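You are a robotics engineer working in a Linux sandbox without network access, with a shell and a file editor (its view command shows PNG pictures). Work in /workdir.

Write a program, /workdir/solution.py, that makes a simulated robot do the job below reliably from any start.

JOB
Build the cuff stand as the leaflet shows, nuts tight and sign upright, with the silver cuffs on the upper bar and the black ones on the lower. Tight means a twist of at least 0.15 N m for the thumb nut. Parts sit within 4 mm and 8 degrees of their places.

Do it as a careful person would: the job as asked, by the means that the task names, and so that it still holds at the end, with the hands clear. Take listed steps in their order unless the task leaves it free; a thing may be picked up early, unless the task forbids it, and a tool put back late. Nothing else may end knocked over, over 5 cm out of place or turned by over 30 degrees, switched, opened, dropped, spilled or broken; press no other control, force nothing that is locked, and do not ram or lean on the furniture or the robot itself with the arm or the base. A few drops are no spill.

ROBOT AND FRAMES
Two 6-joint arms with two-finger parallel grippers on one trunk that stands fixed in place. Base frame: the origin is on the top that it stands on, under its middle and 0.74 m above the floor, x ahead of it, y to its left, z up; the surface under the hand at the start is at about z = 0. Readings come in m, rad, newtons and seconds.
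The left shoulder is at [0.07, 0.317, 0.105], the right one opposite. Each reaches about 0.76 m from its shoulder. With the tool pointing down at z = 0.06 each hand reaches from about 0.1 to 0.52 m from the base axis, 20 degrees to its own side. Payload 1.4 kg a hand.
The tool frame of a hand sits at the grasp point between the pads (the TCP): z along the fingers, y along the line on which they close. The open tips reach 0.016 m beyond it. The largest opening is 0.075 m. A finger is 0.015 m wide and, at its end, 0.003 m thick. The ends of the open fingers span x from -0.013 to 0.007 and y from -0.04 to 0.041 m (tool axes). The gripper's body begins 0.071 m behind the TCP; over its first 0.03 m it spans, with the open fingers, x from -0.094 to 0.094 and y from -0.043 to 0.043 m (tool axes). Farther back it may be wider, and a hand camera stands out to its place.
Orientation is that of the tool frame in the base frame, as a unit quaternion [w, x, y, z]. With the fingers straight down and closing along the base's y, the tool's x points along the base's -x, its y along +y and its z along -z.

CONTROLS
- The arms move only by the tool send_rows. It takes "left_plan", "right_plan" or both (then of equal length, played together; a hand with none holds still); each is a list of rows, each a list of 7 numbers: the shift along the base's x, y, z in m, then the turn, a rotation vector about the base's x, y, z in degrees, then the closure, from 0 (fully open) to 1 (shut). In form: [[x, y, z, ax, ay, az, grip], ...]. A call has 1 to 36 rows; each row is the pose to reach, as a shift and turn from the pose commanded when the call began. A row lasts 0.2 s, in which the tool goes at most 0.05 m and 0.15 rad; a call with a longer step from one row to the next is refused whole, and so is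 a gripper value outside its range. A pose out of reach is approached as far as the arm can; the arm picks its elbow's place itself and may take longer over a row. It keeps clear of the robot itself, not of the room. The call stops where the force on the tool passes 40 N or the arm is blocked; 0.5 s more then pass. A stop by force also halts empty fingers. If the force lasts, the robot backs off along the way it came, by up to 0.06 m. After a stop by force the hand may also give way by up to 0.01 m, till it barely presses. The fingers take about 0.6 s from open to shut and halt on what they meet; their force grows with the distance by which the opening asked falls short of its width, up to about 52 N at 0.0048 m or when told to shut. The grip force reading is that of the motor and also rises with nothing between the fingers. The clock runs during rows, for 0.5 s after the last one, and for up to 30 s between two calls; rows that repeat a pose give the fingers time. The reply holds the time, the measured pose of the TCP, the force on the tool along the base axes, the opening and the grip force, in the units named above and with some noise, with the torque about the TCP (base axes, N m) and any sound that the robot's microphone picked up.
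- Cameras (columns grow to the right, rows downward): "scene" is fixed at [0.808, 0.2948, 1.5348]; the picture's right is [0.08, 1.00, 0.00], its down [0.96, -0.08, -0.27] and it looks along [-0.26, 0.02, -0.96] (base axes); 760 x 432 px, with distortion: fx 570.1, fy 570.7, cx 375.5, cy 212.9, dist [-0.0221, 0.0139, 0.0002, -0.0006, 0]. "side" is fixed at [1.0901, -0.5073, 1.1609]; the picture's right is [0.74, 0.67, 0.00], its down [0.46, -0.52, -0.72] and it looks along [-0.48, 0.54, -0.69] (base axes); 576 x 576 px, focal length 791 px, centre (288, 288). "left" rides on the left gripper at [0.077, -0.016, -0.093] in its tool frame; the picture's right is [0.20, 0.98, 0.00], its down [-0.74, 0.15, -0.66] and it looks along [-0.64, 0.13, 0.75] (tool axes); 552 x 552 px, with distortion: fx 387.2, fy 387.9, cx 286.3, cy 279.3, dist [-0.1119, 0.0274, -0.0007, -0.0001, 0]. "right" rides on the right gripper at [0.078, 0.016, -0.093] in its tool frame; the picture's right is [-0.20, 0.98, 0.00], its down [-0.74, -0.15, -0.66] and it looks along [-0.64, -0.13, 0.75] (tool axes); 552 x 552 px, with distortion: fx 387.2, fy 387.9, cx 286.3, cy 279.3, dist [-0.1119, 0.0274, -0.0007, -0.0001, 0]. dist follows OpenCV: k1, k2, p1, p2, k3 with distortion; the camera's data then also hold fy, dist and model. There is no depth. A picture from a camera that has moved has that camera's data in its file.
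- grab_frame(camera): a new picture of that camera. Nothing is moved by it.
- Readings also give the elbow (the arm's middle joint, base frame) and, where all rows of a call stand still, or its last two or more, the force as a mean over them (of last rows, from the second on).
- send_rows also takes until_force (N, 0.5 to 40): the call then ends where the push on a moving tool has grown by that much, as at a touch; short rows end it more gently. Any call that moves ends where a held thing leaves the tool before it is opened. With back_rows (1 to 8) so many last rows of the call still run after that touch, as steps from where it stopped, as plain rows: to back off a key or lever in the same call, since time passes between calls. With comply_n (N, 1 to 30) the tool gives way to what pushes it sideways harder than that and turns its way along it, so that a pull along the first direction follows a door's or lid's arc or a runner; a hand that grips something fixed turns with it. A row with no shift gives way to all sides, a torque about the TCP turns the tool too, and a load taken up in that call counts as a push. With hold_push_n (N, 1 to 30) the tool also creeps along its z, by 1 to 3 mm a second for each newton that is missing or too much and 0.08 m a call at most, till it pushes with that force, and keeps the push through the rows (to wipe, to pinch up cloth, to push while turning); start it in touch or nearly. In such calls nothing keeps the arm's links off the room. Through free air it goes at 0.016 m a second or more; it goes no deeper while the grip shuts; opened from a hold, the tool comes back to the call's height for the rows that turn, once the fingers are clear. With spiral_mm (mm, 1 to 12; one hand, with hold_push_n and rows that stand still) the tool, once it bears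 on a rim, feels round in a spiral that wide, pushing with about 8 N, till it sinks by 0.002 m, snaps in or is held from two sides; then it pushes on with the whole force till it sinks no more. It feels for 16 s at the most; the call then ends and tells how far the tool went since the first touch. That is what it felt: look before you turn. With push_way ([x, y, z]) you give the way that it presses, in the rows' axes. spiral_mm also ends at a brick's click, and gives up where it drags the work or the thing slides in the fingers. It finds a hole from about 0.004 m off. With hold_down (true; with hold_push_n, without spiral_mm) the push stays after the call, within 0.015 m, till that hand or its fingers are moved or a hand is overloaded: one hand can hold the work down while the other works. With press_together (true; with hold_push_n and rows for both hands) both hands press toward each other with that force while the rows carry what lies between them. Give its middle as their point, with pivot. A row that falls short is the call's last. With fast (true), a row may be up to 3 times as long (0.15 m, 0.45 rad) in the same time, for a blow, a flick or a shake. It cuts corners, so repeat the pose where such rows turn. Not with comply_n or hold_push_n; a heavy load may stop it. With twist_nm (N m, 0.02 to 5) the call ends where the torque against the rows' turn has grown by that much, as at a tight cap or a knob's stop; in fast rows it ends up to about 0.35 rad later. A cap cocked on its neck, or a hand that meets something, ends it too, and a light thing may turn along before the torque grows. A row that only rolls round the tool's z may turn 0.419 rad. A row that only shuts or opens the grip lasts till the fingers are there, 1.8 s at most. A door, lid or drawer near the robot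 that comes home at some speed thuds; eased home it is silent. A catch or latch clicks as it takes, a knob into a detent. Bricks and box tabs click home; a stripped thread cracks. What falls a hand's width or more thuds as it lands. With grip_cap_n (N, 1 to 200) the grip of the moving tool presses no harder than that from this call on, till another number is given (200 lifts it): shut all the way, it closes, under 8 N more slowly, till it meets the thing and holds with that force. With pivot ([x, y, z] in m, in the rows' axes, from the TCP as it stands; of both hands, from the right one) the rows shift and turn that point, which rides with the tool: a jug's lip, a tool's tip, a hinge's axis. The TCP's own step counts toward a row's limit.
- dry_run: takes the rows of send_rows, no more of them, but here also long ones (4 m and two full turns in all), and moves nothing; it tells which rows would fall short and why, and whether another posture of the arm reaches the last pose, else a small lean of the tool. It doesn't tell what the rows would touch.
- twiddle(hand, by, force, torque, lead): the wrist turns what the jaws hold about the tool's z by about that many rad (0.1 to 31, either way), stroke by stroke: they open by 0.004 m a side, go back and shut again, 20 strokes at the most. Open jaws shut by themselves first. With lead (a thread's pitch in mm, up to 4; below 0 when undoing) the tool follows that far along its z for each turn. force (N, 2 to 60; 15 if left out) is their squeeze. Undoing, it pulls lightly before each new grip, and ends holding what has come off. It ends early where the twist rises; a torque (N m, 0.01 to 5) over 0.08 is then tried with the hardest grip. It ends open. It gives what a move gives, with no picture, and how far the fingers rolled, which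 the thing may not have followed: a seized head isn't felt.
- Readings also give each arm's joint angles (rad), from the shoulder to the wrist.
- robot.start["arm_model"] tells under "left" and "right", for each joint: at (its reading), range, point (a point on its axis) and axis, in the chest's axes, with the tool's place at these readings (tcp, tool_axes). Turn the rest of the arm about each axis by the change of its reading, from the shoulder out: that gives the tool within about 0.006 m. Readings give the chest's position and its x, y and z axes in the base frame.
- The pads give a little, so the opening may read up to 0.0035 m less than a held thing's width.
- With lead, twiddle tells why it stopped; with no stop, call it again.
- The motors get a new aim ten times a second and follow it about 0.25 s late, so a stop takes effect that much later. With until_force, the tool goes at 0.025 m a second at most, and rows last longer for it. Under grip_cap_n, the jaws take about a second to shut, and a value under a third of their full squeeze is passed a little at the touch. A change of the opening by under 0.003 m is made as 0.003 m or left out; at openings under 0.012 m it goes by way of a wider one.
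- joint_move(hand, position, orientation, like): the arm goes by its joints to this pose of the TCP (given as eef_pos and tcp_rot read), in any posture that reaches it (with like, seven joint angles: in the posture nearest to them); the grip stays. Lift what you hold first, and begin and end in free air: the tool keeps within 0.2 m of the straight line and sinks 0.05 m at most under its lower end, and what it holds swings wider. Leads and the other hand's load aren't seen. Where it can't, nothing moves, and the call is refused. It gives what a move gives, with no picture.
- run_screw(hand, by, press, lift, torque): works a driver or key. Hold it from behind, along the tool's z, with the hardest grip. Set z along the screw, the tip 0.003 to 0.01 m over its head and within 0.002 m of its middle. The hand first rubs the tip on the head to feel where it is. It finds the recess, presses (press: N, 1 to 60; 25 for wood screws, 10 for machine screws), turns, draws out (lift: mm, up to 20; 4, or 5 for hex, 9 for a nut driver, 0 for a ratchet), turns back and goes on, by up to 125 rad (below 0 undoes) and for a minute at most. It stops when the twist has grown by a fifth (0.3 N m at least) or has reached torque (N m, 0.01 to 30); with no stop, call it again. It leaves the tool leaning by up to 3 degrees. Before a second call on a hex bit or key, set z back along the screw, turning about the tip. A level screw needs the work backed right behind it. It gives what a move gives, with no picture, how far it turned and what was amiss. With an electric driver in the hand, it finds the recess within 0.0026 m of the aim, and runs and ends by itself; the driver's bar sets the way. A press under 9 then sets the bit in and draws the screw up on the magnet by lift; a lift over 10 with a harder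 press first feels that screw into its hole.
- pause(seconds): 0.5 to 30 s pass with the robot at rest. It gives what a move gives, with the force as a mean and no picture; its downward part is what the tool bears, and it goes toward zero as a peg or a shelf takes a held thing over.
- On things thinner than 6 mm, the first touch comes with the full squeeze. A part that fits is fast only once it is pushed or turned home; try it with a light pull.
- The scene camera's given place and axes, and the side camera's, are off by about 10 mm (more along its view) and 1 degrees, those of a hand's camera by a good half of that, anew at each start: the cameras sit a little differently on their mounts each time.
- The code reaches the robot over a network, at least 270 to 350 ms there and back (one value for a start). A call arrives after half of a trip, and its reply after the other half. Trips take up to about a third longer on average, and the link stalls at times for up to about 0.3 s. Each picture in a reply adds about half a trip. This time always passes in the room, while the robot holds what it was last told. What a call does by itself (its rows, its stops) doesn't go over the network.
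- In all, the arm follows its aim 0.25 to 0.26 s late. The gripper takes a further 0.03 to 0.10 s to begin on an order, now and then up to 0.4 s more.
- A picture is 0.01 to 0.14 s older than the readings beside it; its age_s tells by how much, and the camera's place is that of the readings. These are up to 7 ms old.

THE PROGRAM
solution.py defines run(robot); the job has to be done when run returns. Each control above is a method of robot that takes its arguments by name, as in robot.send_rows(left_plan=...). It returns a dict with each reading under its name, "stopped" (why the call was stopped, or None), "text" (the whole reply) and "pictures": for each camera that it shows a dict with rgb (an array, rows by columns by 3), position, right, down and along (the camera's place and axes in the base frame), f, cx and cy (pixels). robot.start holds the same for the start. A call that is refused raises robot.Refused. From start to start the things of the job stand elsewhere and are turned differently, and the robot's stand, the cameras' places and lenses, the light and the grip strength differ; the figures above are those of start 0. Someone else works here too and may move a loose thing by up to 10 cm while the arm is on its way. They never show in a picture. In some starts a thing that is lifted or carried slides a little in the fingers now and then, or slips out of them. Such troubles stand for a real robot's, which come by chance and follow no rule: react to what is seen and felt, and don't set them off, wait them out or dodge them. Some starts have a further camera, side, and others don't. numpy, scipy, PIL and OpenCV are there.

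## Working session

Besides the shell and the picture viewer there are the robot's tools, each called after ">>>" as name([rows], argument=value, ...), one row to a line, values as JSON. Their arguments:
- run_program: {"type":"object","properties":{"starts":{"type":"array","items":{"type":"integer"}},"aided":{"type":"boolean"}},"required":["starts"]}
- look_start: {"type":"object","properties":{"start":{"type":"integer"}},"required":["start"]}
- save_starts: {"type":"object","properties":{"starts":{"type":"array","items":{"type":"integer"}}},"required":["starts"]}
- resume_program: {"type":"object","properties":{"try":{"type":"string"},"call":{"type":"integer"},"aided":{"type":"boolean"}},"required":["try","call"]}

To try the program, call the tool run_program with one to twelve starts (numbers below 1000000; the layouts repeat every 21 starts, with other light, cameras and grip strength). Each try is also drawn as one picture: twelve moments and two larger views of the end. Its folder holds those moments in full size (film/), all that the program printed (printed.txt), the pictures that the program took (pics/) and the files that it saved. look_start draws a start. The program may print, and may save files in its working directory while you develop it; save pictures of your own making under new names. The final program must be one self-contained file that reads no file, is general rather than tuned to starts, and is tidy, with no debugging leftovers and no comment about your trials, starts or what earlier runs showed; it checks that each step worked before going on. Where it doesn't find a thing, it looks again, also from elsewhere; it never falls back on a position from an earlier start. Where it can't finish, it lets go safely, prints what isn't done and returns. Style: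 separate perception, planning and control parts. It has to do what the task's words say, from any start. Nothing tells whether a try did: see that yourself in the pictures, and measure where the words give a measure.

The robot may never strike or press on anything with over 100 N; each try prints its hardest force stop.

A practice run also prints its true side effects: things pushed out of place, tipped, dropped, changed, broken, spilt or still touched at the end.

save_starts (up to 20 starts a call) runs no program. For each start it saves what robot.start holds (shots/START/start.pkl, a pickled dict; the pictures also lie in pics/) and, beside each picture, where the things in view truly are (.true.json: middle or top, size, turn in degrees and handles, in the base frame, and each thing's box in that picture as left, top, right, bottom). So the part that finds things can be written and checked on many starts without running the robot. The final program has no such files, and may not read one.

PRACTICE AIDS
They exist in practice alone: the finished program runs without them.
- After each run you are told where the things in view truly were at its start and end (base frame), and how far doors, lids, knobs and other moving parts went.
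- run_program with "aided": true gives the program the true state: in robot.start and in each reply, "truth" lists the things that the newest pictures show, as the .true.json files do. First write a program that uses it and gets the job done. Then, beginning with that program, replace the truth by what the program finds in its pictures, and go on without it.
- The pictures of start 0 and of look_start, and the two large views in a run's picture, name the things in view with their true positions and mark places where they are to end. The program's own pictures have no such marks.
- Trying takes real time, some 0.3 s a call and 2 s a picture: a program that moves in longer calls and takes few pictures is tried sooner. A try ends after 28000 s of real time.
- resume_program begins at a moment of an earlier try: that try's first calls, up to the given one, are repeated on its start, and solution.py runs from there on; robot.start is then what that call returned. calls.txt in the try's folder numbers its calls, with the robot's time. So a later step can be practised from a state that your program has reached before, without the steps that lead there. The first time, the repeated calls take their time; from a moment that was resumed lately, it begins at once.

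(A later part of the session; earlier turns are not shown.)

View /workdir/dev/m.png

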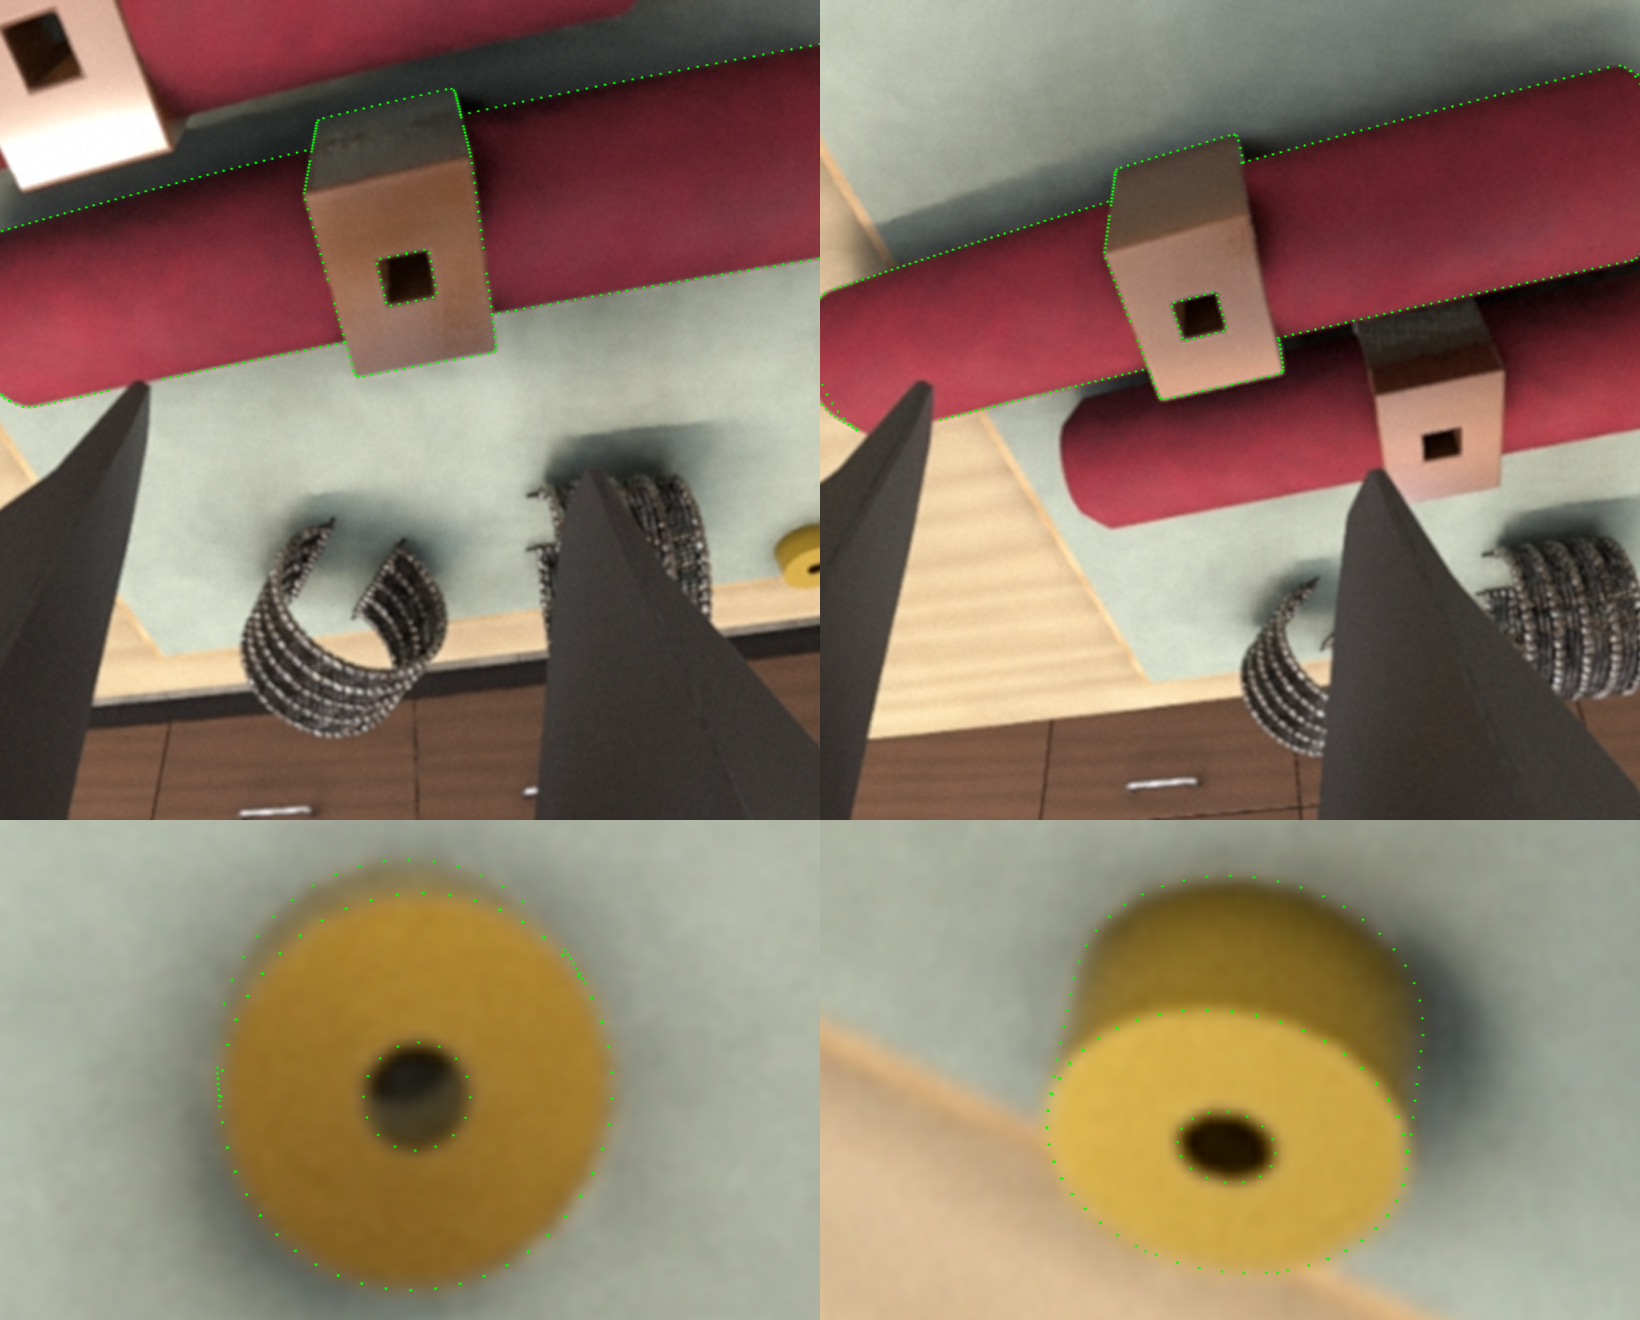

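```bash
cd /workdir; ls; wc -l src/*.py dev/*.py
```

```text
dev
pics
runs
shots
solution.py
src
start0
   213 src/a_geometry.py
   155 src/b_arm.py
   218 src/c_vision.py
   185 src/d_parts.py
    63 src/e2_eyes.py
     1 src/e3_finding.py
   150 src/e_belief.py
   354 src/f_planning.py
   110 src/g_control.py
   158 src/h_skills.py
    65 src/i_job.py
    31 dev/aid.py
    16 dev/cam.py
    41 dev/dims.py
    56 dev/drv.py
    20 dev/feas.py
    42 dev/fit.py
    26 dev/gen_cal.py
    28 dev/kin.py
    79 dev/lib0.py
    16 dev/mont.py
    19 dev/ov.py
    33 dev/p1.py
    21 dev/p2.py
    72 dev/study.py
    28 dev/t1.py
    11 dev/t2.py
    37 dev/t3.py
    46 dev/t4.py
    18 dev/t5.py
    61 dev/t6.py
    25 dev/t7.py
    15 dev/truth.py
    21 dev/views.py
    19 dev/ws.py
    42 dev/x1.py
    45 dev/x2.py
     5 dev/x3.py
  2545 total
```

```bash
cd /workdir; cat src/a_geometry.py src/b_arm.py
```

```text
import itertools
from collections import namedtuple

import cv2
import numpy as np
from scipy.sparse.csgraph import dijkstra
from scipy.spatial import ConvexHull
from scipy.spatial.transform import Rotation

MM = 0.001
DEG = np.pi / 180
X, Y, Z = np.eye(3)


class Trouble(Exception):
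    """A step did not work, or there is no way to do it."""


# ----------------------------------------------------------------------------------------------
# Geometry: poses are 4 x 4 matrices, small motions are (shift, rotation vector) in a pose's axes
# ----------------------------------------------------------------------------------------------

def unit(v):
    v = np.asarray(v, float)
    return v / np.maximum(np.linalg.norm(v, axis=-1, keepdims=True), 1e-12)


def wrap(angle, period=2 * np.pi):
    return (angle + period / 2) % period - period / 2


def pose(at=(0, 0, 0), axes=None):
    T = np.eye(4)
    T[:3, 3] = at
    if axes is not None:
        T[:3, :3] = axes
    return T


def shift(x=0.0, y=0.0, z=0.0):
    return pose((x, y, z))


def turn(axis, angle):
    return pose(axes=cv2.Rodrigues(np.asarray(axis, float) * angle)[0])


def inverse(T):
    return pose(-T[:3, :3].T @ T[:3, 3], T[:3, :3].T)


def carry(T, points):
    """Points from a pose's axes to those that it is given in; T may be a stack of poses."""
    if T.ndim == 2:
        return np.asarray(points) @ T[:3, :3].T + T[:3, 3]
    return points @ np.swapaxes(T[..., :3, :3], -1, -2) + T[..., None, :3, 3]


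def rotation_vector(R):
    v = np.array([R[2, 1] - R[1, 2], R[0, 2] - R[2, 0], R[1, 0] - R[0, 1]]) / 2
    sine, cosine = np.linalg.norm(v), (np.trace(R) - 1) / 2
    if cosine < -0.9:
        return Rotation.from_matrix(R).as_rotvec()
    return v * (np.arctan2(sine, cosine) / sine if sine > 1e-9 else 1.0)


def nudged(T, motion):
    return T @ pose(motion[:3], cv2.Rodrigues(np.array(motion[3:6], float))[0])


def motion_between(A, B):
    """The small motion m for which nudged(A, m) is B."""
    D = inverse(A) @ B
    return np.r_[D[:3, 3], rotation_vector(D[:3, :3])]


def blend(A, B, share):
    return nudged(A, share * motion_between(A, B))


def apart(A, B):
    """Distance and angle between two poses."""
    m = motion_between(A, B)
    return np.linalg.norm(m[:3]), np.linalg.norm(m[3:])


def heading(v):
    return np.arctan2(v[1], v[0])


def lean(T):
    """Angle between a pose's z and the vertical."""
    return np.arccos(np.clip(T[2, 2], -1, 1))


def spread(shifts, turns):
    """Covariance of a small motion from its standard deviations in mm and degrees."""
    return np.diag(np.r_[np.broadcast_to(shifts, 3) * MM, np.broadcast_to(turns, 3) * DEG] ** 2)


class Solid:
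    """A convex piece, with its face planes and its edges."""

    def __init__(self, corners, round_about=None):
        self.corners, self.round_about = np.asarray(corners, float), round_about
        hull = ConvexHull(self.corners)
        _, first = np.unique(np.round(hull.equations * [1, 1, 1, 10], 4) + 0.0, axis=0, return_index=True)
        self.planes = hull.equations[first]
        self.centre = (self.corners.min(0) + self.corners.max(0)) / 2
        self.half = np.ptp(self.corners, axis=0) / 2
        self.radius = np.linalg.norm(self.corners - self.centre, axis=1).max()
        self.edges = []
        for i, (facet, neighbours) in enumerate(zip(hull.simplices, hull.neighbors)):
            for k, j in enumerate(neighbours):
                a, b = hull.equations[i, :3], hull.equations[j, :3]
                if i < j and a @ b < 0.9999:
                    self.edges.append((*self.corners[np.delete(facet, k)], a, b))

    def distance(self, points):
        """Distance from the box or cylinder around the piece; negative inside."""
        off = np.abs(points - self.centre)
        if self.round_about is None:
            beyond = off - self.half
        else:
            i, j, k = np.roll([0, 1, 2], -self.round_about)
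            beyond = np.stack([off[..., i] - self.half[i], np.hypot(off[..., j], off[..., k]) - self.half[j]], -1)
        return np.linalg.norm(np.maximum(beyond, 0), axis=-1) + np.minimum(beyond.max(-1), 0)

    def blocks(self, points, eye, margin):
        """Whether the sight lines from the points to the eye pass through the piece."""
        start = points @ self.planes[:, :3].T + self.planes[:, 3] - margin
        slope = self.planes[:, :3] @ eye + self.planes[:, 3] - margin - start
        cross = -start / np.where(np.abs(slope) < 1e-12, 1e-12, slope)
        enter = np.where(slope < 0, cross, 0).max(1)
        leave = np.where(slope >= 0, cross, 1).min(1)
        return enter < leave


def box(xs, ys, zs, rounding=0.0):
    """A box from its ranges in mm; a single number is a width about zero."""
    ranges = [(-r / 2, r / 2) if np.isscalar(r) else r for r in (xs, ys, zs)]
    corners = np.array(list(itertools.product(*ranges)), float)
    if rounding:
        signs = np.array(list(itertools.product((-1, 1), repeat=3)))
        insets = [order for inset in ((0, 0.732, 0.732), (0.268, 0.268, 0.732)) for order in itertools.permutations(inset)]
        corners = np.vstack([corners - rounding * signs * inset for inset in sorted(set(insets))])
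    return Solid(corners * MM)


def prism(sides, levels, axis=2):
    """A regular prism or cone from (place along the axis, width across flats) pairs in mm."""
    angles = (np.arange(sides) + 0.5) * 2 * np.pi / sides
    grow = 0.5 / np.cos(np.pi / sides) if sides == 4 else 0.5
    corners = [(grow * w * np.cos(a), grow * w * np.sin(a), h) for h, w in levels for a in angles]
    return Solid(np.roll(np.array(corners), axis - 2, axis=1) * MM, axis if sides > 4 else None)


def outline(corners, normal, closed=True):
    """Edges drawn on a face, such as the rim of a hole, from corners in mm."""
    corners, normal = np.array(corners, float) * MM, np.array(normal, float)
    pairs = zip(corners, np.roll(corners, -1, 0)) if closed else zip(corners, corners[1:])
    return [(a, b, normal, normal) for a, b in pairs]


def rectangle(x, y, width, depth, z, up=1):
    corners = [(x + i * width / 2, y + j * depth / 2, z) for i, j in ((-1, -1), (1, -1), (1, 1), (-1, 1))]
    return outline(corners, up * Z)


def circle(diameter, z, up=1):
    angles = np.arange(16) * np.pi / 8
    return outline([(diameter / 2 * np.cos(a), diameter / 2 * np.sin(a), z) for a in angles], up * Z)


class Shape:
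    """Convex pieces, with points along their edges (to match pictures) and on their faces."""

    def __init__(self, solids, marks=(), spacing=2.0, edges=None, bare=False):
        self.solids, self.bare = list(solids), bare
        edges = [e for s in self.solids for e in s.edges] if edges is None else edges
        rows = []
        for a, b, left, right in [*edges, *marks]:
            length = np.linalg.norm(b - a)
            count = max(1, round(length / (spacing * MM)))
            for share in (np.arange(count) + 0.5) / count:
                rows.append(np.r_[a + share * (b - a), (b - a) / length, left, right])
        self.points, self.tangents, self.left, self.right = np.split(np.array(rows), 4, axis=1)
        bend = (self.left * self.right).sum(1)
        self.sharp = (bend < 0.85) | (bend > 0.99999)
        self.corners = np.vstack([s.corners for s in self.solids])
        self.radius = np.linalg.norm(self.corners, axis=1).max()

    def distance(self, points):
        return np.min([s.distance(points) for s in self.solids], axis=0)

    def blocks(self, points, eye, margin):
        hidden = np.zeros(len(points), bool)
        rays = unit(points - eye)
        for solid in self.solids:
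            near = np.linalg.norm(np.cross(rays, solid.centre - eye), axis=1) < solid.radius + 2 * abs(margin)
            if near.any():
                hidden[near] |= solid.blocks(points[near], eye, margin)
        return hidden

    def seen_from(self, eye):
        """Indices of the edge points that show from there."""
        rays = unit(eye - self.points)
        left, right = (rays * self.left).sum(1), (rays * self.right).sum(1)
        shown = np.flatnonzero(np.where(self.sharp, np.maximum(left, right) > 0.03, left * right < 0))
        if self.bare:
            return shown
        starts = self.points[shown] + rays[shown] * 0.6 * MM
        return shown[~self.blocks(starts, eye, -0.05 * MM)]
from a_geometry import *  # dev


# ----------------------------------------------------------------------------------------------
# The left arm: kinematics, its errors, and the room that it takes up
# ----------------------------------------------------------------------------------------------

CAMERA_MOUNT = pose((0.0776, -0.0162, -0.0935), Rotation.from_matrix(
    [[0.2037, -0.7385, -0.6427], [0.9790, 0.1536, 0.1337], [0.0, -0.6565, 0.7543]]).as_matrix())
FULL_OPENING = 0.075
FINGER_TIP = 0.015


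class Arm:
    """Closed-form kinematics, measured off the robot's arm model. Works on stacks of postures."""

    def __init__(self, model, chest):
        self.joints = [i for i, axis in enumerate(model['axis']) if np.linalg.norm(axis) > 0.5]
        self.limits = np.array(model['range'])[self.joints]
        square = np.array([0, 0, 1, 0, 1, 0]) * np.pi / 2
        T, points = pose(), []
        for i, angle in zip(self.joints, square):
            point = np.add(model['point'][i], chest)
            points.append(carry(T, point))
            T = T @ pose(point) @ turn(unit(model['axis'][i]), angle - model['at'][i]) @ pose(-point)
        tcp = carry(T, np.add(model['tcp'], chest))
        self.foot = points[0] * [1, 1, 0]
        self.shoulder = (points[1] - self.foot)[[0, 2]]
        self.upper = points[2][2] - points[1][2]
        self.fore = (points[3] - points[2])[[0, 2]]
        self.wrist = points[4][0] - points[3][0]
        self.tool = np.array([points[5][2] - tcp[2], 0, tcp[0] - points[4][0]])

    def chain(self, q):
        """Tool poses, and the shoulder, elbow, forearm ends, wrist centre and the wrist's axes."""
        q = np.asarray(q, float)
        q1, q2, q3, q4, q5, q6 = np.moveaxis(q[..., None], -2, 0)
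        out, side = np.cos(q1) * X - np.sin(q1) * Y, np.sin(q1) * X + np.cos(q1) * Y

        def pitched(angle):
            return np.cos(angle) * out - np.sin(angle) * Z, np.sin(angle) * out + np.cos(angle) * Z

        shoulder = self.foot + self.shoulder[0] * out + self.shoulder[1] * Z
        elbow = shoulder + self.upper * pitched(q2)[1]
        ahead, up = pitched(q2 + q3 - np.pi / 2)
        knuckle = elbow + self.fore[1] * up
        bend = knuckle + self.fore[0] * ahead
        ahead, up = pitched(q2 + q3 + q4 - np.pi / 2)
        centre = bend + self.wrist * ahead
        z, across = np.sin(q5) * ahead - np.cos(q5) * side, np.cos(q5) * ahead + np.sin(q5) * side
        x, y = -np.cos(q6) * up - np.sin(q6) * across, np.cos(q6) * across - np.sin(q6) * up
        T = np.zeros(q.shape[:-1] + (4, 4))
        T[..., :3, :] = np.stack([x, y, z, centre + self.tool[0] * x + self.tool[2] * z], axis=-1)
        T[..., 3, 3] = 1
        return T, (shoulder, elbow, knuckle, bend, centre, side, up)

    def forward(self, q):
        return self.chain(q)[0]

    def backward(self, T):
        """Postures for tool poses, not held to the joints' limits; NaN where out of reach."""
        x, _, z, at = np.moveaxis(np.asarray(T)[..., :3, :], -1, 0)
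        centre = at - self.tool[0] * x - self.tool[2] * z - self.foot
        q1 = -np.arctan2(centre[..., 1], centre[..., 0])
        cos, sin = np.cos(q1)[..., None], np.sin(q1)[..., None]
        out, side = cos * X - sin * Y, sin * X + cos * Y
        q5 = np.arccos(np.clip(-(z * side).sum(-1), -1, 1))
        pitch = np.arctan2(-z[..., 2], (z * out).sum(-1))
        up = np.sin(pitch)[..., None] * out + np.cos(pitch)[..., None] * Z
        q6 = np.arctan2((x * np.cross(z, up)).sum(-1), -(x * up).sum(-1))
        far = (centre * out).sum(-1) - self.shoulder[0] - self.wrist * np.cos(pitch)
        high = centre[..., 2] - self.shoulder[1] + self.wrist * np.sin(pitch)
        fore = np.linalg.norm(self.fore)
        cosine = (far ** 2 + high ** 2 - self.upper ** 2 - fore ** 2) / (2 * self.upper * fore)
        fold = np.where(np.abs(cosine) < 1, np.arccos(np.clip(cosine, -1, 1)), np.nan)
        q2 = np.arctan2(far, high) - np.arctan2(fore * np.sin(fold), self.upper + fore * np.cos(fold))
        q3 = fold + np.arctan2(self.fore[1], self.fore[0])
        return np.stack([q1, q2, q3, pitch - q2 - q3 + np.pi / 2, q5, q6], axis=-1)

    def weight_torques(self, q, load):
        """Rough torque of gravity on each joint (N m), with a load (kg) at the fingers."""
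        T, (shoulder, elbow, knuckle, bend, centre, side, up) = self.chain(q)
        z, tcp = T[..., :3, 2], T[..., :3, 3]
        masses = [(1, (shoulder + elbow) / 2, 1.4), (2, (knuckle + bend) / 2, 1.0), (3, (bend + centre) / 2, 0.45),
                  (5, centre + 0.045 * z + 0.002 * T[..., :3, 0], 0.95), (5, tcp, load)]
        joints = [(shoulder, 0 * side), (shoulder, side), (elbow, side), (bend, side), (centre, up), (centre, -z)]
        return np.stack([sum(9.81 * mass * (axis * np.cross(Z, at - point)).sum(-1)
                             for link, at, mass in masses if link >= j)
                         for j, (point, axis) in enumerate(joints)], axis=-1)

    def room(self, q):
        """Least distance of any joint from the end of its useful range (rad); negative if beyond."""
        low = np.maximum(self.limits[:, 0], [-1.9, -0.85, 0.42, -1.5, 0.25, -3])
        high = np.minimum(self.limits[:, 1], [1.3, 2.0, 2.75, 2.0, 2.89, 3])
        return np.nan_to_num(np.minimum(q - low, high - q).min(-1), nan=-1.0)

    def link_balls(self, q):
        """Centres and radii of balls that cover the upper arm, the forearm and the wrist."""
        _, (shoulder, elbow, knuckle, bend, centre, side, up) = self.chain(q)
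        balls = [(shoulder + s * (elbow - shoulder), 0.04) for s in np.linspace(0, 1, 7)]
        balls += [(knuckle + s * (bend - knuckle), 0.038) for s in np.linspace(0, 1, 7)]
        balls += [(bend + k * 0.025 * side, 0.04) for k in (-1, 1)]
        balls += [(centre + 0.06 * up, 0.042), ((centre + bend) / 2 + 0.045 * up, 0.04)]
        return np.stack([b[0] for b in balls], axis=-2), np.array([b[1] for b in balls])


FINGER_SECTIONS = [(15.4, -6, 2.8), (0, -16.7, 5.0), (-13, -28.5, 7.6), (-34, -48, 16), (-47, -68, 21),
                   (-55, -94, 24), (-71, -94, 24)]
FINGER_FRONT = 7.3
FINGER_OUTLINE = [(7.54, 19.77, -42.93), (7.15, 7.57, -12.83), (7.0, 2.78, 15.02), (6.45, -0.06, 14.21),
                  (-4.03, -0.02, 14.27), (-16.54, -0.06, 0.16), (-47.84, 2.08, -34.42)]


def hand_shape(opening):
    """The hand as its own camera sees it; only the fingers' outline is matched to pictures."""
    solids, edges = [box((-85, 14), 130, (-95, -61))], []
    for sign in (-1, 1):
        def place(x, y, z):
            return np.array([x, sign * (opening / 2 / MM + y), z]) * MM

        for sections in (FINGER_SECTIONS[:3], FINGER_SECTIONS[2:5], FINGER_SECTIONS[4:]):
            solids.append(Solid([place(x, y, z) for z, back, thick in sections
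                                 for x in (FINGER_FRONT, back) for y in (max(-0.06 * z, 0), thick)]))
        corners = np.array([place(*c) for c in FINGER_OUTLINE])
        for a, b in list(zip(corners, corners[1:]))[:6 if opening > (0.055 if sign < 0 else 0.03) else 2]:
            toward = unit(CAMERA_MOUNT[:3, 3] - a)
            edges.append((a + 0.1 * (b - a), b + 0.1 * (a - b), toward, toward))
    return Shape(solids), Shape(solids, edges=edges, spacing=1.5, bare=True)


def finger_balls():
    """Balls (x, y, z, radius in the tool's axes) that cover the shut fingers."""
    balls = []
    levels, backs, thicks = np.array(FINGER_SECTIONS[::-1], float).T
    for z in (14, 10, 6, 1, -5, -12, -20, -29, -39, -50, -61):
        back, radius = np.interp(z, levels, backs), np.interp(z, levels, thicks) / 2
        for x in np.linspace(FINGER_FRONT - radius, back + radius, int((FINGER_FRONT - back) / (radius + 4)) + 2):
            balls += [(x, sign * radius, z, radius) for sign in (-1, 1)]
    return np.array(balls) * MM


def palm_balls():
    """The same for the gripper's body, the wrist and the camera on its stalk."""
    balls = [(x, y, -81, 13) for x in np.linspace(-82, 2, 5) for y in np.linspace(-36, 36, 5)]
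    balls += [(-44, 0, z, 33) for z in range(-110, -200, -20)] + [(-78, 0, -103, 22)]
    balls += [(82 - 100 * s, -17 + 13 * s, -105 - 20 * s, 8) for s in np.linspace(0.2, 1, 7)] + [(82, -17, -103, 20)]
    return np.array(balls) * MM


FINGER_BALLS, PALM_BALLS = finger_balls(), palm_balls()


def opened_fingers(openings):
    """The finger balls' centres for each opening."""
    return FINGER_BALLS[:, :3] + np.sign(FINGER_BALLS[:, 1:2]) * Y * np.asarray(openings)[..., None, None] / 2
```

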